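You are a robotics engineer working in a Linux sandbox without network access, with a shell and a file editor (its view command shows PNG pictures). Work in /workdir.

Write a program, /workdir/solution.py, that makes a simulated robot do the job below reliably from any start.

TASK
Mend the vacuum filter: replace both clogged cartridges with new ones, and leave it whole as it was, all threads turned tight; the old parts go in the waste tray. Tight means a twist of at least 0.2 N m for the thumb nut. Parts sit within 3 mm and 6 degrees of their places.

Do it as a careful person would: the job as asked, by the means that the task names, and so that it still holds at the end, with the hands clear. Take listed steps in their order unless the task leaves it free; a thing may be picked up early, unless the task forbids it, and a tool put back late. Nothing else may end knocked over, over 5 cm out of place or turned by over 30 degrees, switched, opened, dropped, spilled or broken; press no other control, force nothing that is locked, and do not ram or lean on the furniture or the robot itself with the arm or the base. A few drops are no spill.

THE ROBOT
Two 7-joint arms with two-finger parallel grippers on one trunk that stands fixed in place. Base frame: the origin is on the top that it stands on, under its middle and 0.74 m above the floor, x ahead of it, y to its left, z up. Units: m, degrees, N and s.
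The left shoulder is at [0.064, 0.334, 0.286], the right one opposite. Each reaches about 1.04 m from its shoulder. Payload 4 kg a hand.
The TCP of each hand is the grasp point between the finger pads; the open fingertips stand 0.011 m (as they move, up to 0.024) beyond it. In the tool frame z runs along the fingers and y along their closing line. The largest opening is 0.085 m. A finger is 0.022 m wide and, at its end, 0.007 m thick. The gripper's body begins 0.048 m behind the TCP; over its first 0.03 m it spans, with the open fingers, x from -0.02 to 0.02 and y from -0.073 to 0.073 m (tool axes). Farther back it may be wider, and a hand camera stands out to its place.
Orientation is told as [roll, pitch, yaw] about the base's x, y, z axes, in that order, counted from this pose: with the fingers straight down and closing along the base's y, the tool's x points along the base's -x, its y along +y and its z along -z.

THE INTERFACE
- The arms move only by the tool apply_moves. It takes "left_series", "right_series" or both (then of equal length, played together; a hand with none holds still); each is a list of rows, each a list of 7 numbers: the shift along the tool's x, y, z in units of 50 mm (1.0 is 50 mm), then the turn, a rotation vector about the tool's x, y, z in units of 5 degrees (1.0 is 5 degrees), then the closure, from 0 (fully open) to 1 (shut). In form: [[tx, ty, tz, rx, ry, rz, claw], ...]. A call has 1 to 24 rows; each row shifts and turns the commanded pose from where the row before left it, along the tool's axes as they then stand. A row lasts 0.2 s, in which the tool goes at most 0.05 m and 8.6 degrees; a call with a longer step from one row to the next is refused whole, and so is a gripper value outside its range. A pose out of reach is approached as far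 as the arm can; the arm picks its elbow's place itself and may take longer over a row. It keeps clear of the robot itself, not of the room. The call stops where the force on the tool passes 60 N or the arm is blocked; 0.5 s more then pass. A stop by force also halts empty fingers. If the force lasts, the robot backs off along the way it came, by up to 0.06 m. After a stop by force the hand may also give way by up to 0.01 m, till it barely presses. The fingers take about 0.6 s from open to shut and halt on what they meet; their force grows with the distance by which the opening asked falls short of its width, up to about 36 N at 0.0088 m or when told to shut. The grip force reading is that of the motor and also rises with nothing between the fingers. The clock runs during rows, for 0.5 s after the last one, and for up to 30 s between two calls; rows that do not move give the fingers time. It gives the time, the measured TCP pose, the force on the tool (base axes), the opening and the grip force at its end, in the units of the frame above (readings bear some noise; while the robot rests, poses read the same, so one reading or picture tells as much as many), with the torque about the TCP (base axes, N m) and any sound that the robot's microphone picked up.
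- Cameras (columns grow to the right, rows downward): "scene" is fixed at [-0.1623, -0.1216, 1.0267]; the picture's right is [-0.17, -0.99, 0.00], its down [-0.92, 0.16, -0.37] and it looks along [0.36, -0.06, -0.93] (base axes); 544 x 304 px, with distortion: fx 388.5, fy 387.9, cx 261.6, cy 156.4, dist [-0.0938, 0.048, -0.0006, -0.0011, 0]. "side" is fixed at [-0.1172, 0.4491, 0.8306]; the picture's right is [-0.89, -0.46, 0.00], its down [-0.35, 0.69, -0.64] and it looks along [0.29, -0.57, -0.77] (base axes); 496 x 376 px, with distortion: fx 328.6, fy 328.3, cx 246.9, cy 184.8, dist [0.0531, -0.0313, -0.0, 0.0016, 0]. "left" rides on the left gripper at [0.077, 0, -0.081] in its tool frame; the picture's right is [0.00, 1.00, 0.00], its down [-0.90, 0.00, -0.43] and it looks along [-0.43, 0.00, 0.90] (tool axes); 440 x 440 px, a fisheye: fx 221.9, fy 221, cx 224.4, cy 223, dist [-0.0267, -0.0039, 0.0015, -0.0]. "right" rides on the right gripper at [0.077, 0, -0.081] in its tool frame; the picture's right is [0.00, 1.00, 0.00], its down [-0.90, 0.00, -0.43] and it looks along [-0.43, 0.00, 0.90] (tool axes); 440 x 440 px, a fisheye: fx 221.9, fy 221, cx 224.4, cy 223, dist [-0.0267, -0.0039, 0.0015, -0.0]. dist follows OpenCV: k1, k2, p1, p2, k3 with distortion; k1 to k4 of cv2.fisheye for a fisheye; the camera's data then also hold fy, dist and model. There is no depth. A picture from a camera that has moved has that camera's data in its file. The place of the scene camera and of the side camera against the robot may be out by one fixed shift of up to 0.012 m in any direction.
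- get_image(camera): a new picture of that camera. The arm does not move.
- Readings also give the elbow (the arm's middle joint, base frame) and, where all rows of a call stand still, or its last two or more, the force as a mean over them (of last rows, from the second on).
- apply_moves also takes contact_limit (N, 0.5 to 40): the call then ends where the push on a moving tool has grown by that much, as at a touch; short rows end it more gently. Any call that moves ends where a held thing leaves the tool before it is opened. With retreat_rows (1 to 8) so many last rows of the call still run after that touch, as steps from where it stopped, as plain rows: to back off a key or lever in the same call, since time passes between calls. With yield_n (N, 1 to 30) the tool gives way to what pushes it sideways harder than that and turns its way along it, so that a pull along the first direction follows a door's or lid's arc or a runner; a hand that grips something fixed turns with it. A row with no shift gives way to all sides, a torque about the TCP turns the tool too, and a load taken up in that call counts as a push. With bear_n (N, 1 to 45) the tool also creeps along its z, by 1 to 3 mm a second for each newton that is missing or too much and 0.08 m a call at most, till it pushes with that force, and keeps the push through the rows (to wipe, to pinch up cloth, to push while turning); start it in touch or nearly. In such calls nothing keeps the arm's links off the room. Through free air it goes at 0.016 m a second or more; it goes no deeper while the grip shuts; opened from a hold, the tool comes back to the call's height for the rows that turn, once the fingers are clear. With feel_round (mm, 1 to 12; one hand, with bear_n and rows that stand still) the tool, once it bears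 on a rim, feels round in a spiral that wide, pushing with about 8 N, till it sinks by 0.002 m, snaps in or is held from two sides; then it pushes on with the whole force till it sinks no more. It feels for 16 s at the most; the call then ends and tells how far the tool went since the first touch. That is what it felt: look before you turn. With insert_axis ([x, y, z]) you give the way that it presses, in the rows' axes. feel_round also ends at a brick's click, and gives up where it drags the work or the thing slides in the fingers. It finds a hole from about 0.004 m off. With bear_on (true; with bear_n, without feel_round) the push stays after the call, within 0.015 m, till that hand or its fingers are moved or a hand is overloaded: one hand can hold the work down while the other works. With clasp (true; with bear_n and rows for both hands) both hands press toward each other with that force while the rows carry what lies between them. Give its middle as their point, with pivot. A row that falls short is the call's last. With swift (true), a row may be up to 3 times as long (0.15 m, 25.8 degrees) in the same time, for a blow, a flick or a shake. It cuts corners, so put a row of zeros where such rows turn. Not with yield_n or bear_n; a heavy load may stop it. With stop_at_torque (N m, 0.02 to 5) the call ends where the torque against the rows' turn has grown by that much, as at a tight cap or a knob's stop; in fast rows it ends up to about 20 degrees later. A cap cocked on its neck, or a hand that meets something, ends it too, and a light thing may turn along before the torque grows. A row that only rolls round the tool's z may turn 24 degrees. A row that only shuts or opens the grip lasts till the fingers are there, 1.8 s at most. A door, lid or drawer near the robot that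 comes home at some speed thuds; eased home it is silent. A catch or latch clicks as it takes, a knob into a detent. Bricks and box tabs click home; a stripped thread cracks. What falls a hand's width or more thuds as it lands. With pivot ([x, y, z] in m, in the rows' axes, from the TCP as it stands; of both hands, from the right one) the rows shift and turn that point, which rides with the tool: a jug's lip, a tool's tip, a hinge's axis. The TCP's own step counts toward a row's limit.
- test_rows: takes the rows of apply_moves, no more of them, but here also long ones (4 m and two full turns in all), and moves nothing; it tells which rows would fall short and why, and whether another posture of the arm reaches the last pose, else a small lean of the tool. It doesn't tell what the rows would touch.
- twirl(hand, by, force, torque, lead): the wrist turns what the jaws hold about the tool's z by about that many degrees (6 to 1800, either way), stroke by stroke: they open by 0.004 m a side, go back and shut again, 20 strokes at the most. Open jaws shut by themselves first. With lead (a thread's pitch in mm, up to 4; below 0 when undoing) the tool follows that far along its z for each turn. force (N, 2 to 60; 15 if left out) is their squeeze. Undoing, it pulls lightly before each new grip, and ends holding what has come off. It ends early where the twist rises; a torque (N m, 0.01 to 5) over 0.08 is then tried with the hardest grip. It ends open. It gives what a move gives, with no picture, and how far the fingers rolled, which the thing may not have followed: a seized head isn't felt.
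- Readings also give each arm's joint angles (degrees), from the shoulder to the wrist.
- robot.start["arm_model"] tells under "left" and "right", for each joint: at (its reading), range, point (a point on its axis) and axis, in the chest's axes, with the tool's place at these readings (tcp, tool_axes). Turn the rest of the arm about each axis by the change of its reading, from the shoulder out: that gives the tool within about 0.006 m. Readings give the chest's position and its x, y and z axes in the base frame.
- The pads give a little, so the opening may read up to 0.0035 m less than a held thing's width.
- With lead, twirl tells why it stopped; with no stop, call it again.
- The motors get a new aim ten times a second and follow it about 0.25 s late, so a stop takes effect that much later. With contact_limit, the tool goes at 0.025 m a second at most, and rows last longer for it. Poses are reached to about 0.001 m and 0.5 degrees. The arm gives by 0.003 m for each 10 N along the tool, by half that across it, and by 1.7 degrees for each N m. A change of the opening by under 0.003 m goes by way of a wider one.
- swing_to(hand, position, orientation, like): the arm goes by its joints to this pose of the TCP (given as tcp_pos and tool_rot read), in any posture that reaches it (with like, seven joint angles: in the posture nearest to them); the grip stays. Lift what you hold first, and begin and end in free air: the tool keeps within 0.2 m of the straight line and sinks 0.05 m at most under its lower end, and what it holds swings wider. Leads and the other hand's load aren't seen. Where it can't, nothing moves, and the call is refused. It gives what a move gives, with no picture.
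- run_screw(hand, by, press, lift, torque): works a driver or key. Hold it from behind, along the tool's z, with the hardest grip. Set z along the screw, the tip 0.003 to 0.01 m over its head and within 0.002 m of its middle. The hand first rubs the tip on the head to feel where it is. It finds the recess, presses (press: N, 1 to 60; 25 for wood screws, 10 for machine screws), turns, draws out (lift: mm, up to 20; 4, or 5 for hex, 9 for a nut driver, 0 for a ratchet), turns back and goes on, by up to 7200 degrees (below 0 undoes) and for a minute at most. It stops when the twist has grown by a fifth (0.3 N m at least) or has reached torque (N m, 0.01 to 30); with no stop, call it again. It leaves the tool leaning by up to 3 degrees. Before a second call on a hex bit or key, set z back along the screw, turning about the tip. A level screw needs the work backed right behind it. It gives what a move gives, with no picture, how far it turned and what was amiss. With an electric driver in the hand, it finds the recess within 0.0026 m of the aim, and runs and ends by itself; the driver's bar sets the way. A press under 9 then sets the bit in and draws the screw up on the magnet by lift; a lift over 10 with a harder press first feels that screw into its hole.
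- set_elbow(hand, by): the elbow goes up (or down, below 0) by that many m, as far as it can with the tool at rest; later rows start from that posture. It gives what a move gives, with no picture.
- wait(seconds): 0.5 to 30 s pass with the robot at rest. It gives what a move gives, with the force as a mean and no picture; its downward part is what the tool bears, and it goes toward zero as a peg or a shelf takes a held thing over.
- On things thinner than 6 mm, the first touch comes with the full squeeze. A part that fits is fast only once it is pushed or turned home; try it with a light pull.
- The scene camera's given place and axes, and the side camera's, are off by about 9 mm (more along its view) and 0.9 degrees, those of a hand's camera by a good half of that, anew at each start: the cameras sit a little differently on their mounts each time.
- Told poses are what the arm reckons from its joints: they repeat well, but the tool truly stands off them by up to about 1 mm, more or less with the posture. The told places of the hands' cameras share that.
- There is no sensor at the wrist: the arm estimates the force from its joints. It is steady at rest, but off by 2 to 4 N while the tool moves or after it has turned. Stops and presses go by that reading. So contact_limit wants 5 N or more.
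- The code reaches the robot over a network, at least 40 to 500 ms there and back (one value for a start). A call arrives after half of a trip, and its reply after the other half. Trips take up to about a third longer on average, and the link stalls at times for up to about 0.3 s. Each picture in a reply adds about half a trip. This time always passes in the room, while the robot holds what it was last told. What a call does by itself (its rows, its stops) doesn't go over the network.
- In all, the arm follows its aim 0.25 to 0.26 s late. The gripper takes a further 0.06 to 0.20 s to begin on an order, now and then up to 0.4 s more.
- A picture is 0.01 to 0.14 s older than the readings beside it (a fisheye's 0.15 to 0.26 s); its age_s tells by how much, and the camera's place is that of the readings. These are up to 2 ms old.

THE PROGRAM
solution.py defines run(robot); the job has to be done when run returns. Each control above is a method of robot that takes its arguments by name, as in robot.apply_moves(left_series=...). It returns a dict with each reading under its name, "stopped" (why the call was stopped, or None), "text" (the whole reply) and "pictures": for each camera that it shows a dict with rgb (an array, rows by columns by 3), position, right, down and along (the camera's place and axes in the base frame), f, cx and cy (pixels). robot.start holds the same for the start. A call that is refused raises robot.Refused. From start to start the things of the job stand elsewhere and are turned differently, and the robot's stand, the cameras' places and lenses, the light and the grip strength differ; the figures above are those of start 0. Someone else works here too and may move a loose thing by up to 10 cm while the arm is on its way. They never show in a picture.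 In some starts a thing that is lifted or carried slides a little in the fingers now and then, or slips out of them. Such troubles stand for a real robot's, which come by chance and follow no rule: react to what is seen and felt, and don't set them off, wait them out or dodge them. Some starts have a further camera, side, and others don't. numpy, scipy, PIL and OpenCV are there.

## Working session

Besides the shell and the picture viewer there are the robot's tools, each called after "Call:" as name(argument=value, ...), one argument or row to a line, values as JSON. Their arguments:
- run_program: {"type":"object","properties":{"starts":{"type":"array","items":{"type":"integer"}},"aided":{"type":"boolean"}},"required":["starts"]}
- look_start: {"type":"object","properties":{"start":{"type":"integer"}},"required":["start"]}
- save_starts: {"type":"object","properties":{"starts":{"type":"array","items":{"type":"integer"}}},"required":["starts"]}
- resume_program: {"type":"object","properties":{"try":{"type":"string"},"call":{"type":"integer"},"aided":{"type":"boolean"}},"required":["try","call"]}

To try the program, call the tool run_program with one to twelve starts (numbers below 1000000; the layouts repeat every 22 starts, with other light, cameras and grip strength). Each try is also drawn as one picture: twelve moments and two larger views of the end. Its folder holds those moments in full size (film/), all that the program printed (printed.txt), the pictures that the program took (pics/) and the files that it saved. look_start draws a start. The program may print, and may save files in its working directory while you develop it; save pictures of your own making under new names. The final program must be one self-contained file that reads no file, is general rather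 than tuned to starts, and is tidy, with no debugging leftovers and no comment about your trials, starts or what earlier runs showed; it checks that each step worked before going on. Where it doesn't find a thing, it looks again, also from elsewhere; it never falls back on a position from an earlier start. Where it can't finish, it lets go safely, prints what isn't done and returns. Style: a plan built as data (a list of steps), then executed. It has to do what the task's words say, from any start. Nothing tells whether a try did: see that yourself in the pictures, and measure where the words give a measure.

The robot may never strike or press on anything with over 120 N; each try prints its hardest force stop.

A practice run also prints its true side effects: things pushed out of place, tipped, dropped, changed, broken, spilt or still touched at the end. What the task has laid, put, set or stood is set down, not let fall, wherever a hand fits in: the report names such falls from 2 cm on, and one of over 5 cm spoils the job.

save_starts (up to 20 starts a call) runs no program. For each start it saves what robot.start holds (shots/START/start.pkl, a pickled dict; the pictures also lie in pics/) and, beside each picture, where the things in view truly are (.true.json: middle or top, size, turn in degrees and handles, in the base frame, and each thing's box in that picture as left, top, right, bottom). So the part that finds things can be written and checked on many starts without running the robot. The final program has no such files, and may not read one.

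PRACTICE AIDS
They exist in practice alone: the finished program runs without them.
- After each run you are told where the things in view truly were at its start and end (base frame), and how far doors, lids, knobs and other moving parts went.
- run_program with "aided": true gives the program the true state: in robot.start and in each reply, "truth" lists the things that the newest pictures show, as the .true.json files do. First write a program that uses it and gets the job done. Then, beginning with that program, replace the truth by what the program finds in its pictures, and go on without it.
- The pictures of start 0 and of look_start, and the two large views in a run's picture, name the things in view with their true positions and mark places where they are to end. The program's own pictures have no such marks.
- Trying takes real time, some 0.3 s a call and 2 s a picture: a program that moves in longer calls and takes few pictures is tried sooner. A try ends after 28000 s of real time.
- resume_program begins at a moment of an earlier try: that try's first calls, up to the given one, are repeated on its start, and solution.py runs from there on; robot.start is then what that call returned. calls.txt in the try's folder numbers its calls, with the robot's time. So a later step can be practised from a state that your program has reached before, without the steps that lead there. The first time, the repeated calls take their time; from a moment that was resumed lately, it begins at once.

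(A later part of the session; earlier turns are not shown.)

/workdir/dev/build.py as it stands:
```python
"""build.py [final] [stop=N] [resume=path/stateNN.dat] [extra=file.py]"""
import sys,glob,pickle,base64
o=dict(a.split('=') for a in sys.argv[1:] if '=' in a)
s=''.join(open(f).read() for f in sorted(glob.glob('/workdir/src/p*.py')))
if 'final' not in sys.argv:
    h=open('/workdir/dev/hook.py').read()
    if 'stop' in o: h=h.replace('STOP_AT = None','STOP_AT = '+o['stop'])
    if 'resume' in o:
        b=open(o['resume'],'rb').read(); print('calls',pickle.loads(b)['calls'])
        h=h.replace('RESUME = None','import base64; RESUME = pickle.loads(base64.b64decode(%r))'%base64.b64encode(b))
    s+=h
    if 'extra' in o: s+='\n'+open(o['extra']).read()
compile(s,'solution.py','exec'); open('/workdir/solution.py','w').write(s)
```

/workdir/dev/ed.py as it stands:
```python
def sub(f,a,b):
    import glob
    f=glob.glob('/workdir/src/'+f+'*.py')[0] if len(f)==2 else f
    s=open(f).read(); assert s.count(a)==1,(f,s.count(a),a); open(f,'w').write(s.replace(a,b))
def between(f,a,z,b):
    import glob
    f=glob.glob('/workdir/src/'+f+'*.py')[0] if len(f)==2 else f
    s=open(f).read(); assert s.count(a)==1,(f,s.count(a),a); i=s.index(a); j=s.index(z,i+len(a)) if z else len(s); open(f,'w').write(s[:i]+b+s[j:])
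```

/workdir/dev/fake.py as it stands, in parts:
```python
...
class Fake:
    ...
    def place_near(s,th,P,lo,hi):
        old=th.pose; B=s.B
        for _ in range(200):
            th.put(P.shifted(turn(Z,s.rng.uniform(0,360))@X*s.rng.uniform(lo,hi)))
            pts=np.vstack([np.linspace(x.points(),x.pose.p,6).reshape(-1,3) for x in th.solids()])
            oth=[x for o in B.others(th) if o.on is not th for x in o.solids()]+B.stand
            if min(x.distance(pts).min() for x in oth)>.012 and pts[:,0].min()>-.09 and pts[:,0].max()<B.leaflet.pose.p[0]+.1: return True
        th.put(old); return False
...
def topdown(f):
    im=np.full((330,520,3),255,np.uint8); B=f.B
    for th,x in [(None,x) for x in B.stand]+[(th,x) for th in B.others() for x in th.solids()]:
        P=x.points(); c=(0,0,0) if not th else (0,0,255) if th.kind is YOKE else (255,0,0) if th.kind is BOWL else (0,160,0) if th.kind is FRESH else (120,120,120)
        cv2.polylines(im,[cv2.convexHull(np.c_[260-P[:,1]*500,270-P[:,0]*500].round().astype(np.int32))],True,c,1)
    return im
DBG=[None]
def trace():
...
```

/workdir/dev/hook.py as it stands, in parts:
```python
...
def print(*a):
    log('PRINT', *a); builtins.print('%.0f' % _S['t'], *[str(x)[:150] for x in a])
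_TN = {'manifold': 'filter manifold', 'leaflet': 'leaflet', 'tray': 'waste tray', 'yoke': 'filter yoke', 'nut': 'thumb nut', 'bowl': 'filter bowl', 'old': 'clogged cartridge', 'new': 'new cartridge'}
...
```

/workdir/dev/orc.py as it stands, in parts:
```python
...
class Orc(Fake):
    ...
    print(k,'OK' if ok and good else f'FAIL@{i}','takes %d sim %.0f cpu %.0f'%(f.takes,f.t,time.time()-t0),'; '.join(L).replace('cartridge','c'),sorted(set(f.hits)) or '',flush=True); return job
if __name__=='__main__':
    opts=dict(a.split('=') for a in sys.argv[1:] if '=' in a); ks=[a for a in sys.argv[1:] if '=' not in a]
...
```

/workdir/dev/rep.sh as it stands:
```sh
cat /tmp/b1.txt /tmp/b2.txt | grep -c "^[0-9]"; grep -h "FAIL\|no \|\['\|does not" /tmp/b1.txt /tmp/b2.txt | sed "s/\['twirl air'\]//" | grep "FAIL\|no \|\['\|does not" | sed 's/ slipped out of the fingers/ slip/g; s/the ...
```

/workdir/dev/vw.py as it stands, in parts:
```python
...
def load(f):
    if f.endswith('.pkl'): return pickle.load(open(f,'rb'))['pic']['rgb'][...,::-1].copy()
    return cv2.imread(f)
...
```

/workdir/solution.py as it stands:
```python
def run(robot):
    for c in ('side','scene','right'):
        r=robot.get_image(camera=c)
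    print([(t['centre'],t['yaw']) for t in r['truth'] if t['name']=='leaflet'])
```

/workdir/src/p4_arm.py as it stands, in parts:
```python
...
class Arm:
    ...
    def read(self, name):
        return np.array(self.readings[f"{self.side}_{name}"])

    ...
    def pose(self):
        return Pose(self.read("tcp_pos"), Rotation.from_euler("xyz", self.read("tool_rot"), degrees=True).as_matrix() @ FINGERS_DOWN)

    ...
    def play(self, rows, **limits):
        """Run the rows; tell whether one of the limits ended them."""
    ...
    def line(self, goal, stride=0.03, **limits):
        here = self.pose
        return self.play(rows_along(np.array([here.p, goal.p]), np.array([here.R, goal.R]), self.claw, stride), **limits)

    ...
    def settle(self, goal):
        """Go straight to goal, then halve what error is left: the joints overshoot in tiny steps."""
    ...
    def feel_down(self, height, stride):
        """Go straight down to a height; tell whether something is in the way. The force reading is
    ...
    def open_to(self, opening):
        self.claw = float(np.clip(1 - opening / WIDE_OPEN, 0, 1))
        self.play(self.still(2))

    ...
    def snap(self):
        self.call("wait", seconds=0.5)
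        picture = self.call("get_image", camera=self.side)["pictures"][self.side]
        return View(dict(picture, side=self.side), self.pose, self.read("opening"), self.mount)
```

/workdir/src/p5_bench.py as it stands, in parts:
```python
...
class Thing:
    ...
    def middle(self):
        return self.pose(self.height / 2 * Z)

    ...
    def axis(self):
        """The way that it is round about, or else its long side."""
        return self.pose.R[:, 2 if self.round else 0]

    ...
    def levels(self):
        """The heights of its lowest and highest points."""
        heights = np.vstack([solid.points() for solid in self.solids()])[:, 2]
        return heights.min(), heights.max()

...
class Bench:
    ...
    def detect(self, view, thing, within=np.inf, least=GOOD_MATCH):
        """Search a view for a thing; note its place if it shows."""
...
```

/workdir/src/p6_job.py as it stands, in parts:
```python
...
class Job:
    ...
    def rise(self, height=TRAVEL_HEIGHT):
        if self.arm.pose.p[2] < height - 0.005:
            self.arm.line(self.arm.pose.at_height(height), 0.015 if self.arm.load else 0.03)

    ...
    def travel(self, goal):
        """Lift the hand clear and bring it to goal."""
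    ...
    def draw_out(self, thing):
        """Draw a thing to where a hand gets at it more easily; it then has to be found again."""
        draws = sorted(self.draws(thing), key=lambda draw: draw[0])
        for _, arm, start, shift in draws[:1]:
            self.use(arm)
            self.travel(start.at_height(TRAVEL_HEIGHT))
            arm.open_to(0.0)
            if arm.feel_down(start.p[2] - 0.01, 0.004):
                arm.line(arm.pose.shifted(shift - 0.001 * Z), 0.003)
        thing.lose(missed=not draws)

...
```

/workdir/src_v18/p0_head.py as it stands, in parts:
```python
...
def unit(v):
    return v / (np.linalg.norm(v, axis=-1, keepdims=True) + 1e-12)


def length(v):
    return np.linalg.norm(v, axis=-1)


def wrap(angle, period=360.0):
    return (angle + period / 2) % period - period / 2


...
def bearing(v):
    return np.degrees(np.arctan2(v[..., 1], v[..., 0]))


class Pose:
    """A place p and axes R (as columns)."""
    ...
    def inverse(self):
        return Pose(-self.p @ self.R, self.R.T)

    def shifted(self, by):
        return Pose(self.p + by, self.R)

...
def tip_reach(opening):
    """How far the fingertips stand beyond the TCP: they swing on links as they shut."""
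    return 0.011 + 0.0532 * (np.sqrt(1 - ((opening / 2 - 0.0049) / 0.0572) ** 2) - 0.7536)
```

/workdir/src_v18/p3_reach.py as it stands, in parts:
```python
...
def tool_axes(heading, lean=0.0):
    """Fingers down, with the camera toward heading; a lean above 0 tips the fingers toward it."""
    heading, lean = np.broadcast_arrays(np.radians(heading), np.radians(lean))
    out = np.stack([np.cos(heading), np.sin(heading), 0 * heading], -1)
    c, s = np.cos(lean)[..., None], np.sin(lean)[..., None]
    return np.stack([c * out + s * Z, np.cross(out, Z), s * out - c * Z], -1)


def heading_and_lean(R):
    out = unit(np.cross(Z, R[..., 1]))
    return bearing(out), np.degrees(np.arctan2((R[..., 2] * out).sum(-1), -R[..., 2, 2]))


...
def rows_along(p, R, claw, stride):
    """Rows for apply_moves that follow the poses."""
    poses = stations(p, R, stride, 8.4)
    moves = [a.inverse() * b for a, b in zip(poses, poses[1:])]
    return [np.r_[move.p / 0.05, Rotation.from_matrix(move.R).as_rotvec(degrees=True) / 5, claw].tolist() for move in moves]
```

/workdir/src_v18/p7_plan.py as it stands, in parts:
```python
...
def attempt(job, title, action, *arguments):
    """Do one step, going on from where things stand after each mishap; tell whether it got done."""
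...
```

View /workdir/v/a.png

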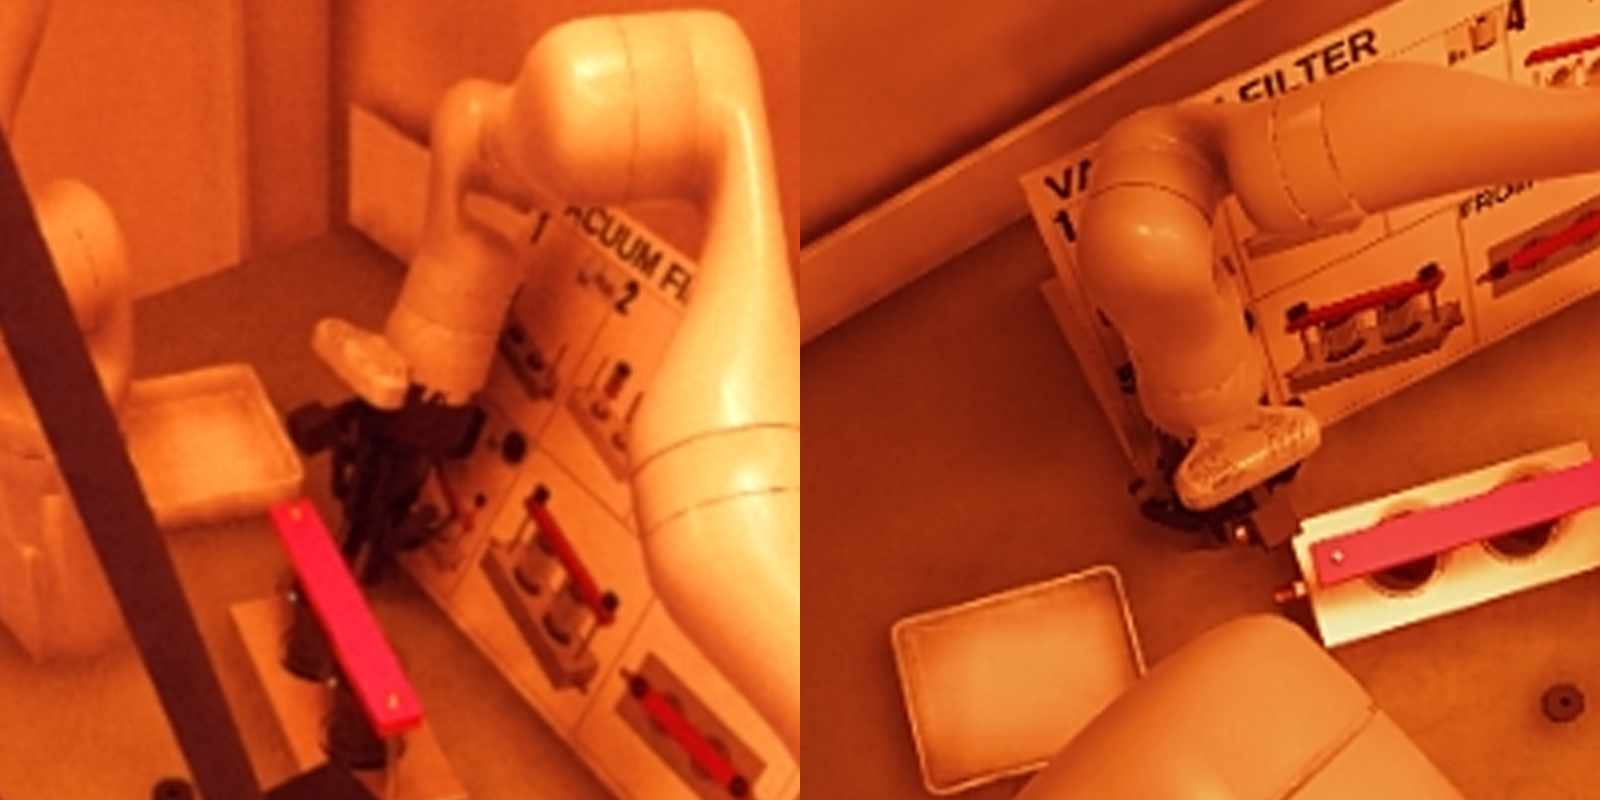

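```bash
cd /workdir/dev; python3 - <<'E'
import pickle
d=pickle.load(open('/tmp/r200.dat','rb')); v=pickle.load(open('/workdir/runs/029_start200/v005.pkl','rb')); d['state']=v['state']; d['step']=0; pickle.dump(d,open('/tmp/r200b.dat','wb'))
E
grep -n "918.2" ../runs/029_start200/calls.txt; cat > xd.py <<'E'
def trial(job,name,rel,press,mode,across=0):
    t=job.bench.things[name]; arm=job.arm; t.fallen=True
    def true():
        job.rise(.15); v=arm.snap(); x=min((x for x in _S['truth'] if x['name']==_TN[name.split()[0]]),key=lambda x:length(t.middle-x['centre'])); job.bench.detect(v,t,.12); return np.array(x['centre']),x['tilt']
    job.travel(Pose(t.middle*[1,1,0]+.2*Z,tool_axes(120))); arm.open_to(.06); a,ta=true()
    d=bearing(t.axis) if t.lying else 0
    shift=.03*tool_axes(d+rel)[:,0]; home=np.array([.18,-.06,0]) if 'nut' in name else np.array([.16,-.16,0])
    if shift@(home-t.middle)<0: shift=-shift
    h=120+wrap(bearing(shift)+across-120,180); R=tool_axes(h); arm.open_to(0.)
    if mode=='drag':
        p=t.middle+((t.width if t.lying else t.height)/2+tip_reach(0))*Z; arm.line(Pose(p+.03*Z,R)); arm.settle(Pose(p+.03*Z,R))
        k=arm.feel_down(p[2]-.01,.004); z=arm.pose.p[2]-p[2]
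        if press>=1: arm.play(rows_along(np.array([arm.pose.p,arm.pose.p+shift]),np.array([R,R]),1.,.003),bear_n=press)
        else: arm.line(arm.pose.shifted(shift-press*Z),.003)
    else:
        p=(t.middle-unit(shift)*(t.width/2+.017))*[1,1,0]+(tip_reach(0)+.004)*Z; arm.line(Pose(p+.08*Z,R)); k=arm.feel_down(p[2],.004); z=0; arm.line(Pose(p+shift*1.2,R),.003)
    F=arm.read('force'); job.rise(.12); arm.open_to(.06); b,tb=true()
    print(name,mode,press,across,'dir',round(wrap(bearing(shift)-d)),'tilt',ta,tb,'went',round((b-a)@unit(shift)*1e3),round(length((b-a)[:2])*1e3),k,round(z*1e3,1),F)
def go(job):
    for a in [('nut 2',90,.001,'drag'),('nut 2',0,.001,'drag'),('nut 2',0,.001,'drag'),('nut 2',45,.001,'drag'),('nut 2',0,0,'push'),('nut 2',0,0,'push',90),('nut 2',90,0,'push'),('nut 2',90,0,'push',90),('nut 2',0,4,'drag'),('nut 2',90,4,'drag'),
              ('new cartridge 1',90,.001,'drag'),('new cartridge 1',90,0,'push'),('new cartridge 1',90,0,'push',90),('new cartridge 1',0,4,'drag')]:
        try: trial(job,*a)
        except Mishap as e: print(a,e)
PLAN=[('x',go)]
E
python3 build.py resume=/tmp/r200b.dat extra=xd.py
```

```text
415:415 918.2 s wait
calls 129
```

Call:
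resume_program(
  try="029_start200",
  call=416,
  aided=true,
)

```text
start 200: the program ran to its end; ended at 1323 s after 225 calls; force stops 0; side effects: none; picture: runs/031_start200/film.png
truly, at the start (base frame, m): filter manifold middle [0.149, 0.131, 0.058], turned -105.0 degrees; new cartridge middle [-0.002, -0.093, 0.028], turned -91.0 degrees; filter bowl middle [0.159, 0.172, 0.064], turned -105.0 degrees; new cartridge middle [0.156, -0.161, 0.028], turned -88.0 degrees; filter bowl middle [0.138, 0.091, 0.064], turned -105.0 degrees; filter yoke middle [0.149, 0.131, 0.104], turned -105.0 degrees; thumb nut middle [0.173, 0.222, 0.119], turned -105.0 degrees; thumb nut middle [0.125, 0.041, 0.119], turned -105.0 degrees; clogged cartridge middle [0.159, 0.172, 0.063], turned -105.0 degrees; clogged cartridge middle [0.138, 0.091, 0.063], turned -105.0 degrees; waste tray top [0.227, 0.43, 0.004], turned -107.0 degrees; leaflet middle [0.355, 0.076, 0.133], turned -94.0 degrees; door lever middle [0.464, 0.861, 0.281], turned to -0.0 degrees (shut 0.0, open 40.0); waste tray middle [0.227, 0.43, 0.015], turned -107.0 degrees
truly, at the end (base frame, m): filter manifold middle [0.15, 0.131, 0.058], turned -106.0 degrees; new cartridge middle [-0.002, -0.093, 0.028], turned -91.0 degrees; filter bowl middle [0.161, 0.171, 0.064], turned -106.0 degrees; new cartridge middle [0.156, -0.161, 0.028], turned -88.0 degrees; filter bowl middle [0.138, 0.091, 0.064], turned -106.0 degrees; filter yoke middle [0.15, 0.131, 0.104], turned -106.0 degrees; thumb nut middle [0.218, -0.081, 0.013], turned -56.0 degrees; thumb nut middle [0.02, 0.129, 0.009], turned -166.0 degrees; clogged cartridge middle [0.161, 0.171, 0.063], turned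 -106.0 degrees; clogged cartridge middle [0.138, 0.09, 0.063], turned -106.0 degrees; waste tray top [0.227, 0.431, 0.004], turned -107.0 degrees; leaflet middle [0.361, 0.075, 0.133], turned -95.0 degrees
truly, parts that move: door lever turns from 0 (shut) to 40 (open) degrees: -0 at the start, -0 to -0 on the way, -0 at the end
954 nut 2 drag 0.001 0 dir 90 tilt 90 90 went 20 20 True -2.1 [-1.2 -1.   8.8]
981 nut 2 drag 0.001 0 dir -180 tilt 90 58 went 16 16 True -2.1 [0.8 1.8 6.5]
1008 nut 2 drag 0.001 0 dir -180 tilt 58 0 went 15 15 True 0.6 [-1.2  2.1  1. ]
1039 nut 2 drag 0.001 0 dir 45 tilt 0 58 went 13 14 True -0.1 [0.3 0.2 1.4]
1070 nut 2 push 0 0 dir 0 tilt 58 90 went 27 27 False 0.0 [-1.3 -1.7  0.8]
1101 nut 2 push 0 90 dir 180 tilt 90 90 went 26 26 False 0.0 [ 0.3  1.6 -1.6]
1127 nut 2 push 0 0 dir 90 tilt 90 90 went 29 29 False 0.0 [-0.8 -0.7 -0.6]
1156 nut 2 push 0 90 dir -90 tilt 90 90 went 89 89 True 0.0 [ 0.1 -1.8  1.5]
1187 nut 2 drag 4 0 dir 0 tilt 90 90 went 24 24 True -2.1 [-0.1 -1.   4.9]
1217 nut 2 drag 4 0 dir 90 tilt 90 90 went 26 26 True -2.1 [ 0.3 -1.1  3.8]
1241 new cartridge 1 drag 0.001 0 dir 90 tilt 0 0 went 0 0 False 23.0 [-0.3  0.3 -2. ]
1266 new cartridge 1 push 0 0 dir 90 tilt 0 0 went 0 0 False 0.0 [0.1 3.4 0.7]
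1293 new cartridge 1 push 0 90 dir 90 tilt 0 0 went 0 0 False 0.0 [ 0.  -0.2 -1.8]
1322 new cartridge 1 drag 4 0 dir 0 tilt 0 0 went 0 0 False 24.2 [0.8 1.1 2. ]
1322 The filter is mended. [] 28 views
```

```bash
cd /workdir/dev; python3 - <<'E'
from ed import *
sub('p6','arm.line(arm.pose.shifted(shift - 0.001 * Z), 0.003)','arm.line(arm.pose.shifted(shift), 0.003, bear_n=4)')
E
sed -n 28,125p fake.py | cut -c1-260
```

```text
        return r
    def wait(s,seconds): s.t+=seconds; return s.rep()
    def swing_to(s,hand,position,orientation,like):
        g=Pose(position,Rotation.from_euler('xyz',orientation,degrees=True).as_matrix()@FINGERS_DOWN); t=s.tool[hand]; K=s.K[hand]; q0=K.angles(t); t0=s.t; M=s.start['arm_model'][hand]; P=[]
        if abs(like[6]-q0[6])>170 or abs(like[6])>172: s.hits.append('roll jump')
        for q in np.linspace(q0,like,8)[1:-1]:
            m=Pose()
            for pt,ax,ch in zip(K.points,K.axes,q-K.at): m=m*Pose(pt,turn(ax,ch))*Pose(-pt)
            P.append(m*Pose(np.array(M['tcp'])+s.start['chest position'],Rotation.from_matrix(M['tool_axes']).as_matrix()))
        P=[t,*P,g]; r=s.apply_moves(**{hand+'_series':rows_along(np.array([x.p for x in P]),np.array([x.R for x in P]),1. if s.held[hand] else 1-s.open[hand]/.085,.04)[:24]})
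        s.t=t0+1+abs(like-q0).max()/19; return r
    def support(s,th):
        B=s.B; q=B.manifold.pose.inverse()*th.pose
        if abs(q.p[0])<.12 and abs(q.p[1])<.05:
            th.slot=th.slot._replace(x=abs(th.slot.x)*np.sign(q.p[0]))
            err=length(q.p[:2]-[th.slot.x,0])+(0 if th.round else abs(np.radians(wrap(q.yaw,180)))*.094)
            return ((th.slot.home if th.kind is not NUT else .116),B.manifold) if err<.0025 else (th.slot.entry,None)
        q=B.tray.pose.inverse()*th.pose
        return (.004,B.tray) if abs(q.p[0])<.07 and abs(q.p[1])<.05 else (0,None)
    def place_near(s,th,P,lo,hi):
        old=th.pose; B=s.B
        for _ in range(200):
            th.put(P.shifted(turn(Z,s.rng.uniform(0,360))@X*s.rng.uniform(lo,hi)))
            pts=np.vstack([np.linspace(x.points(),x.pose.p,6).reshape(-1,3) for x in th.solids()])
            oth=[x for o in B.others(th) if o.on is not th for x in o.solids()]+B.stand
            if min(x.distance(pts).min() for x in oth)>.012 and pts[:,0].min()>-.09 and pts[:,0].max()<B.leaflet.pose.p[0]+.1: return True
        th.put(old); return False
    def disturb(s,h):
        B=s.B
        if s.rng.random()<s.moves:
            c=[t for t in B.others() if not t.on and t is not B.leaflet and all(not v or v[0] is not t for v in s.held.values()) and .1<length(t.middle-s.tool[h].p)<.3]
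            if c and s.tool[h].p[2]>.195:
                th=c[s.rng.integers(len(c))]; p=th.pose.p
                if s.place_near(th,th.pose,.02,.1): print('   [moved',th.name,(th.pose.p-p).round(3),']')
        if not s.held[h] and s.tool[h].p[2]>.17:
            for th in B.others():
                if not th.on and th not in (B.leaflet,B.manifold) and length((th.middle-s.tool[h].p)[:2])<.03 and s.rng.random()<s.aimed:
                    if s.place_near(th,th.pose,.05,.1): print('   [moved',th.name,'to',th.pose.p.round(3),']')
        if s.held[h] and s.rng.random()<s.slips and s.tool[h].p[2]>.16:
            th,g=s.held[h]
            if s.rng.random()<.5: s.held[h]=(th,g.nudged(np.r_[s.rng.normal(0,.002),0,s.rng.uniform(.002,.005),0,s.rng.normal(0,4),0])); print('   [slid',th.name,']')
            else:
                P=flat(*th.middle[:2],s.rng.uniform(0,360)); tip=s.rng.choice([0,90,180]) if th.round and s.tips else 0
                th.put(P*Pose(R=turn(Y,tip))); P=th.pose.shifted(-th.levels()[0]*Z)
                if not (s.place_near(th,P,0,.14) or s.place_near(th,P,0,.3)): return
                s.held[h]=None; s.open[h]=0; print('   [dropped',th.name,th.middle.round(3),tip,']'); return True
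    tips=False; aimed=0
    def apply_moves(s,left_series=None,right_series=None,contact_limit=None,**k):
        h='left' if left_series else 'right'; rows=left_series or right_series; B=s.B; assert 0<len(rows)<=24
        s.t+=.5+.2*len(rows)
        for r in rows:
            r=np.array(r); assert length(r[:3])<=1.0001 and length(r[3:6])*5<=(8.6 if r[3:5].any() else 24),r
            s.tool[h]=s.tool[h]*Pose(r[:3]*.05,turn(r[3:6],5)); t=s.tool[h]; want=.085*(1-r[6])
            if s.held[h] and want>s.held[h][0].width:
                th=s.held[h][0]; s.held[h]=None; z,on=s.support(th); fall=th.levels()[0]-z
                if fall>.003: s.hits.append(f'fall {th.name} {fall:.3f}')
                P=th.pose
                P=min(th.twins(P),key=lambda x:x.tilt)
                if P.tilt<20: P=flat(*P.p[:2],P.yaw,z)
                th.put(P,on)
                if on is B.manifold: B.seat(th)
            if not s.held[h]:
                was=s.open[h]; s.open[h]=want; s.tz=0
                for th in B.others():
                    q=t.inverse()(th.middle)
                    if th.slot and want<th.width<=was+1e-6 and abs(q[0])<.02 and abs(q[1])<was/2 and -.02<q[2]<.028:
                        s.open[h]=th.width
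                        if th.on is B.manifold and s.thread.get(th.name,0)>0: s.thread[th.name]+=r[5]*5; s.tz=np.clip((s.thread[th.name]-2100)/120,0,.5); continue
                        g=t.inverse()*th.pose; g.p[1]=0; s.held[h]=(th,g); break
            if s.disturb(h): return s.rep('the held thing left the tool')
            but=None
            if s.held[h]:
                but,g=s.held[h]; but.put(t*g); z,_=s.support(but); d=z-but.levels()[0]
                if d>1e-4 and (r[:3]@t.R[2])<0:
                    s.tool[h]=t.shifted(d*Z); but.put(s.tool[h]*g)
                    if contact_limit: return s.rep('force changed')
                    if d>.002: s.hits.append(f'ram {but.name} {d:.3f}')
            elif s.open[h]<.001 and contact_limit:
                for o in B.others():
                    d=o.levels()[1]-(t.p[2]-tip_reach(0))
                    if o.slot and length((o.middle-t.p)[:2])<.02 and d>0: s.tool[h]=t.shifted(d*Z); return s.rep('force changed')
            elif s.open[h]<.001:
                for o in B.others():
                    if o.slot and not o.on and length((o.middle-t.p)[:2])<.02 and o.levels()[1]-(t.p[2]-tip_reach(0))>0: o.put(o.pose.shifted(t.R@r[:3]*[.05,.05,0]))
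            b=hand_balls(s.open[h])
            for o in B.others(but):
                if gap(o.solids(),t(b[:,:3]),b[:,3])<(-.008 if o.kind is NUT else -.005): s.hits.append(f'hand-{o.name}@'+'/'.join(x.name for x in traceback.extract_stack()[-7:-2] if x.name not in ('call','play','move','attempt')))
            if s.K[h].posture(t.p,t.R)[2]<-12 and s.t>30: s.hits.append('reach')
        return s.rep()
    def twirl(s,hand,by,lead,force=15,torque=None):
        t=s.tool[hand]; s.t+=14; n=[x for x in s.B.others() if x.kind is NUT and length(t.inverse()(x.middle)[:2])<.004]
        if not n: s.hits.append('twirl air'); s.open[hand]=.04; return s.rep('nothing held',**{'fingers rolled':0})
        n=n[0]; by=np.clip(by,-1030,1030)
        if s.held[hand]: s.held[hand]=None; s.B.seat(n)
        was=s.thread[n.name]; s.thread[n.name]=now=np.clip(was+by,0,max(was,2100)); s.open[hand]=.0408
        n.local=n.local.at_height(.116-now/2100*.006); s.tool[hand]=t.shifted((was-now)/360e3*Z)
        if now==0: n.local=n.local.at_height(.12); s.tool[hand]=s.tool[hand].shifted(.005*Z); s.open[hand]=.027; s.held[hand]=(n,s.tool[hand].inverse()*n.pose)
        return s.rep('it has come off its thread' if now==0 else 'twist rose' if now>=2100 else None,**{'fingers rolled':now-was})
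```

```bash
cd /workdir/dev; python3 - <<'E'
from ed import *
F='/workdir/dev/fake.py'
sub(F,"if s.held[h] and want>s.held[h][0].width:","if s.held[h] and want>s.open[h]:")
sub(F,"""                    q=t.inverse()(th.middle)
                    if th.slot and want<th.width<=was+1e-6""","""                    q=t.inverse()(th.middle); w=th.height if th.round and abs(th.axis@t.R[:,1])>.7 else th.width
                    if th.slot and want<w<=was+1e-6""")
sub(F,"s.open[h]=th.width\n","s.open[h]=w\n")
sub(F,"g.p[1]=0;","g.p[1]-=q[1];")
sub(F,"if o.slot and not o.on and length((o.middle-t.p)[:2])<.02 and o.levels()[1]-(t.p[2]-tip_reach(0))>0: o.put(o.pose.shifted(t.R@r[:3]*[.05,.05,0]))","if o.slot and o.on is not B.manifold and length((o.middle-t.p)[:2])<.03 and 'bear_n' in k: o.put(o.pose.shifted(t.R@r[:3]*[.042,.042,0]),o.on)")
sub(F,"def place_near(s,th,P,lo,hi):","def place_near(s,th,P,lo,hi,room=.012):")
sub(F,"for x in oth)>.012 and","for x in oth)>room and")
sub(F,"tip=s.rng.choice([0,90,180]) if","tip=s.rng.choice([0,90,90,180]+[58]*(th.kind is NUT)) if")
sub(F,"s.place_near(th,P,0,.14) or s.place_near(th,P,0,.3)","s.place_near(th,P,0,.14,.001) or s.place_near(th,P,0,.3,.001)")
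E
cat > drop.py <<'E'
"""drop.py a:b [step=i dbg=1]: one drop in every step"""
from orc import *
import copy
KINDS={id(k):k for k in (NUT,BOWL,CLOGGED,FRESH,YOKE,MANIFOLD,TRAY,LEAFLET)}
def one(k,i,f,verbose=False):
    g=F[0]=copy.deepcopy(f,dict(KINDS)); g.rng=np.random.default_rng(k*100+i); g.nslip=g.takes; g.hits=[]; buf=io.StringIO(); t0=time.time(); n0=g.takes
    DBG[0]=g if verbose else None
    with contextlib.redirect_stdout(sys.stdout if verbose else buf):
        try: ok=attempt(g.job,*PLAN[i])
        except Exception: print(traceback.format_exc()); ok=False
    L=[l.split(': ',1)[-1] for l in buf.getvalue().splitlines()]
    L=[(f'{n}x ' if (n:=len(list(x)))>1 else '')+l for l,x in itertools.groupby(L)]
    if not ok: cv2.imwrite(f'/workdir/v/top{k}_{i}.png',topdown(g))
    if L or not ok: print(k,i,'OK' if ok else 'FAIL','takes %d cpu %.0f'%(g.takes-n0,time.time()-t0),'; '.join(L).replace('cartridge','c'),sorted(set(g.hits)) or '',flush=True)
    F[0]=f; DBG[0]=None; return g
def layout(k,only=None,verbose=False):
    Fake.tips=1; Fake.slide=0; f=F[0]=Orc(k,.01,0,0); job=f.job=Job(f)
    for i,step in enumerate(PLAN[:22]):
        if i>=8: job.survey=[]
        if i>=8 and only in (None,i):
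            g=one(k,i,f,verbose)
            if only: return g
        with contextlib.redirect_stdout(io.StringIO()):
            if not attempt(job,*step): return print(k,i,'BASEFAIL',file=sys.stderr)
if __name__=='__main__':
    opts=dict(a.split('=') for a in sys.argv[1:] if '=' in a); a=sys.argv[1]
    if 'dbg' in opts: trace()
    for k in (range(*map(int,a.split(':'))) if ':' in a else [int(a)]): layout(k,int(opts['step']) if 'step' in opts else None,'dbg' in opts)
E
sed -i 's/if s.rng.random()<.5: s.held\[h\]=(th,g.nudged/if s.rng.random()<s.slide: s.held[h]=(th,g.nudged/; s/tips=False; aimed=0/tips=False; aimed=0; slide=.5/' fake.py
(timeout 1700 python3 drop.py 0:11 > /tmp/b1.txt 2>&1 & timeout 1700 python3 drop.py 11:22 > /tmp/b2.txt 2>&1; wait); sh rep.sh
```

```text
Still running in the background as job /tmp/bash_jobs.1000/1cfdc4ec1db0 (pid 9288).
```

```bash
cd /workdir/dev; sh rep.sh; tail -n1 /tmp/b1.txt /tmp/b2.txt | cut -c1-100
```

```text
56
0 18 OK takes 6 cpu 22 [dropped bowl 2 [0.251 0.119 0.028] 90 ]; bowl 2 slip; 2x NOHAND bowl 2 
0 20 OK takes 4 cpu 23 [dropped nut 1 [ 0.061 -0.067 0.014] 90 ]; nut 1 slip; NOHAND nut 1 
0 21 OK takes 4 cpu 26 [dropped nut 2 [ 0.091 -0.128 0.016] 58 ]; nut 2 slip; miss nut 2; NOHAND nut 2 
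2 8 FAIL takes 51 cpu 578 [dropped nut 1 [0.09 0.18 0.014] 90 ]; nut 1 slip; NOHAND nut 1; 10x nut 1 does not get to the bench 
2 9 OK takes 3 cpu 36 [dropped nut 2 [0.239 0.143 0.014] 90 ]; nut 2 slip; miss nut 2; NOHAND nut 2 
2 13 OK takes 5 cpu 25 [dropped old c 1 [ 0.211 -0.003 0.019] 90 ]; old c 1 slip; miss old c 1; NOHAND old c 1; old c 1 mv; tray mv 
2 16 OK takes 5 cpu 39 [dropped new c 2 [ 0.395 -0.321 0.019] 90 ]; new c 2 slip; 2x NOHAND new c 2 
11 12 OK takes 3 cpu 15 [dropped bowl 2 [0.259 0.303 0.028] 90 ]; bowl 2 slip; NOHAND bowl 2 
11 14 OK takes 4 cpu 29 [dropped old c 2 [0.28 0.166 0.019] 90 ]; old c 2 slip; NOHAND old c 2 
11 19 OK takes 3 cpu 11 [dropped yoke [ 0.354 -0.198 0.006] 0 ]; yoke slip; NOHAND yoke 
12 9 OK takes 3 cpu 40 [dropped nut 2 [0.134 0.284 0.009] 180 ]; nut 2 slip; miss nut 2; NOHAND nut 2 
12 10 OK takes 2 cpu 13 [dropped yoke [0.224 0.266 0.006] 0 ]; yoke slip; miss yoke; 2x NOHAND yoke; tray mv 
12 14 OK takes 4 cpu 23 [dropped old c 2 [0.343 0.398 0.019] 90 ]; old c 2 slip; NOHAND old c 2 
==> /tmp/b1.txt <==
2 16 OK takes 5 cpu 39    [dropped new c 2 [ 0.395 -0.321  0.019] 90 ]; new c 2 slipped out of the f

==> /tmp/b2.txt <==
12 20 OK takes 3 cpu 25    [dropped nut 1 [ 0.3   -0.177  0.014] 90 ]; nut 1 slipped out of the fing
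```

```bash
cd /workdir/dev; pkill -f drop.py; grep -n "def trace" -A14 fake.py | cut -c1-250; cat > tr.py <<'E'
from drop import *
def wrapm(cls,name,fn):
    o=getattr(cls,name)
    def w(s,*a,**k):
        if DBG[0]: fn(s,*a)
        return o(s,*a,**k)
    setattr(cls,name,w)
hl=lambda P:'%s h/l %s'%(P.p.round(3),np.round(heading_and_lean(P.R)))
wrapm(Job,'reach',lambda s,t,a,g:print('reach',t.name,t.middle.round(3),'tilt %.0f ax %.0f span %.3f gape %.3f'%(t.pose.tilt,bearing(t.axis),t.span,t.gape),a.side,hl(g),flush=True))
wrapm(Job,'set_down',lambda s,t,b,g:print('   set',hl(g),flush=True))
wrapm(Job,'draw_out',lambda s,t:print('   draw',t.middle.round(3),flush=True))
layout(int(sys.argv[1]),int(sys.argv[2]),True)
E
timeout 100 python3 tr.py 2 8 | head -20 & timeout 130 python3 tr.py 12 21 > /tmp/o2.txt; head -20 /tmp/o2.txt; timeout 100 python3 tr.py 12 9 | head
```

```text
146:def trace():
147-    def where(th):
148-        t=min((o for o in DBG[0].B.things.values() if o.kind is th.kind),key=lambda o:length(o.middle-th.middle))
149-        return f"{th.name} {th.middle.round(3)} tilt {th.pose.tilt:.0f} | true {t.middle.round(3)} {t.pose.tilt:.0f} ax {angle_between(t.pose.R[:,2],th.pose.R[:,2]):.0f}"
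150-    def wrapm(cls,name,post):
151-        f=getattr(cls,name)
152-        def g(s,*a,**k):
153-            r=f(s,*a,**k)
154-            if DBG[0] and post(s,a,r): print('      ',name,post(s,a,r))
155-            return r
156-        setattr(cls,name,g)
157-    wrapm(Bench,'detect',lambda s,a,r:f"{r} {a[2:]} {where(a[1])}")
158-    wrapm(Bench,'measure',lambda s,a,r:f"{a[1].name} {r.match:.2f} {r.seen:.2f}" if sys._getframe(2).f_code.co_name=='sight' else None)
159-    wrapm(Arm,'take_up',lambda s,a,r:f"{s.side} {np.round(heading_and_lean(s.pose.R))} {where(a[0])}")
160-    wrapm(Arm,'let_go',lambda s,a,r:f"{s.side} {np.round(heading_and_lean(s.pose.R))} {where(r)}")
reach nut 1 [0.125 0.04  0.119] tilt 0 ax 0 span 0.027 gape 0.049 right [0.125 0.04  0.138] h/l [75.  0.]
   [dropped nut 1 [0.09  0.18  0.014] 90 ]
unscrew the first thumb nut: nut 1 slipped out of the fingers
   draw [0.095 0.179 0.014]
unscrew the first thumb nut: no hand could get at nut 1
reach nut 1 [0.039 0.15  0.014] tilt 90 ax -50 span 0.027 gape 0.049 right [0.032 0.159 0.029] h/l [130. -10.]
   set [ 0.36  -0.294  0.029] h/l [ 70. -10.]
reach nut 1 [ 0.356 -0.304  0.014] tilt 90 ax -110 span 0.027 gape 0.049 right [ 0.36  -0.294  0.029] h/l [ 70. -10.]
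   set [ 0.36  -0.294  0.029] h/l [ 70. -10.]
reach nut 1 [ 0.356 -0.305  0.014] tilt 90 ax -111 span 0.027 gape 0.049 right [ 0.359 -0.295  0.029] h/l [ 69. -10.]
   set [ 0.36  -0.294  0.029] h/l [ 70. -10.]
reach nut 1 [ 0.356 -0.305  0.014] tilt 90 ax -111 span 0.027 gape 0.049 right [ 0.359 -0.294  0.029] h/l [ 69. -10.]
   set [ 0.36  -0.294  0.029] h/l [ 69. -10.]
reach nut 1 [ 0.357 -0.304  0.014] tilt 90 ax -111 span 0.027 gape 0.049 right [ 0.361 -0.294  0.029] h/l [ 69. -10.]
   set [ 0.36  -0.294  0.029] h/l [ 70. -10.]
unscrew the first thumb nut: nut 1 does not get to the bench
reach nut 1 [ 0.357 -0.304  0.014] tilt 90 ax -110 span 0.027 gape 0.049 right [ 0.361 -0.294  0.029] h/l [ 70. -10.]
   set [ 0.36  -0.294  0.029] h/l [ 69. -10.]
reach nut 1 [ 0.355 -0.303  0.014] tilt 90 ax -110 span 0.027 gape 0.049 right [ 0.359 -0.293  0.029] h/l [ 70. -10.]
   set [ 0.36  -0.294  0.029] h/l [ 70. -10.]
reach nut 2 [0.036 0.177 0.009] tilt 0 ax 0 span 0.027 gape 0.049 right [0.036 0.177 0.028] h/l [180.   0.]
   [dropped nut 2 [0.098 0.1   0.014] 90 ]
screw the second thumb nut on: nut 2 slipped out of the fingers
reach nut 2 [0.102 0.102 0.014] tilt 90 ax -112 span 0.018 gape 0.029 right [0.096 0.105 0.029] h/l [158. -10.]
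   set [0.023 0.17  0.029] h/l [-67. -10.]
reach nut 2 [0.02  0.176 0.013] tilt 90 ax 23 span 0.027 gape 0.049 right [0.02  0.176 0.028] h/l [23.  0.]
   set [0.02  0.176 0.028] h/l [23. -0.]
reach nut 2 [0.02  0.176 0.013] tilt 90 ax 23 span 0.027 gape 0.049 right [0.02  0.176 0.028] h/l [23.  0.]
   set [0.02  0.176 0.028] h/l [23.  0.]
reach nut 2 [0.021 0.177 0.013] tilt 90 ax 23 span 0.027 gape 0.049 right [0.021 0.177 0.028] h/l [23.  0.]
   set [0.02  0.176 0.028] h/l [23.  0.]
reach nut 2 [0.019 0.176 0.013] tilt 90 ax 23 span 0.027 gape 0.049 right [0.019 0.176 0.028] h/l [23.  0.]
   set [0.02  0.176 0.028] h/l [23.  0.]
screw the second thumb nut on: nut 2 does not get to the manifold
reach nut 2 [0.021 0.176 0.013] tilt 90 ax 23 span 0.027 gape 0.049 right [0.021 0.176 0.028] h/l [23.  0.]
   set [0.02  0.176 0.028] h/l [23.  0.]
reach nut 2 [0.196 0.231 0.119] tilt 0 ax 0 span 0.027 gape 0.049 right [0.196 0.231 0.138] h/l [75.  0.]
   [dropped nut 2 [0.134 0.284 0.009] 180 ]
unscrew the second thumb nut: nut 2 slipped out of the fingers
reach nut 2 [0.196 0.231 0.125] tilt 0 ax 0 span 0.027 gape 0.049 right [0.196 0.231 0.144] h/l [75.  0.]
unscrew the second thumb nut: the fingers did not find nut 2
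   draw [0.134 0.285 0.009]
unscrew the second thumb nut: no hand could get at nut 2
reach nut 2 [0.149 0.31  0.009] tilt 180 ax -129 span 0.027 gape 0.049 left [0.16  0.321 0.029] h/l [ 45. -40.]
   set [ 0.209 -0.203  0.029] h/l [-15.  50.]
reach nut 2 [ 0.228 -0.207  0.013] tilt 90 ax -15 span 0.027 gape 0.049 left [ 0.244 -0.212  0.03 ] h/l [-15. -30.]Traceback (most recent call last):
  File "/workdir/dev/tr.py", line 12, in <module>
    layout(int(sys.argv[1]),int(sys.argv[2]),True)
    ~~~~~~^^^^^^^^^^^^^^^^^^^^^^^^^^^^^^^^^^^^^^^^
  File "/workdir/dev/drop.py", line 21, in layout
    g=one(k,i,f,verbose)
  File "/workdir/dev/drop.py", line 14, in one
    if L or not ok: print(k,i,'OK' if ok else 'FAIL','takes %d cpu %.0f'%(g.takes-n0,time.time()-t0),'; '.join(L).replace('cartridge','c'),sorted(set(g.hits)) or '',flush=True)
                    ~~~~~^^^^^^^^^^^^^^^^^^^^^^^^^^^^^^^^^^^^^^^^^^^^^^^^^^^^^^^^^^^^^^^^^^^^^^^^^^^^^^^^^^^^^^^^^^^^^^^^^^^^^^^^^^^^^^^^^^^^^^^^^^^^^^^^^^^^^^^^^^^^^^^^^^^^^^^
BrokenPipeError: [Errno 32] Broken pipe
Exception ignored on flushing sys.stdout:
BrokenPipeError: [Errno 32] Broken pipe
```

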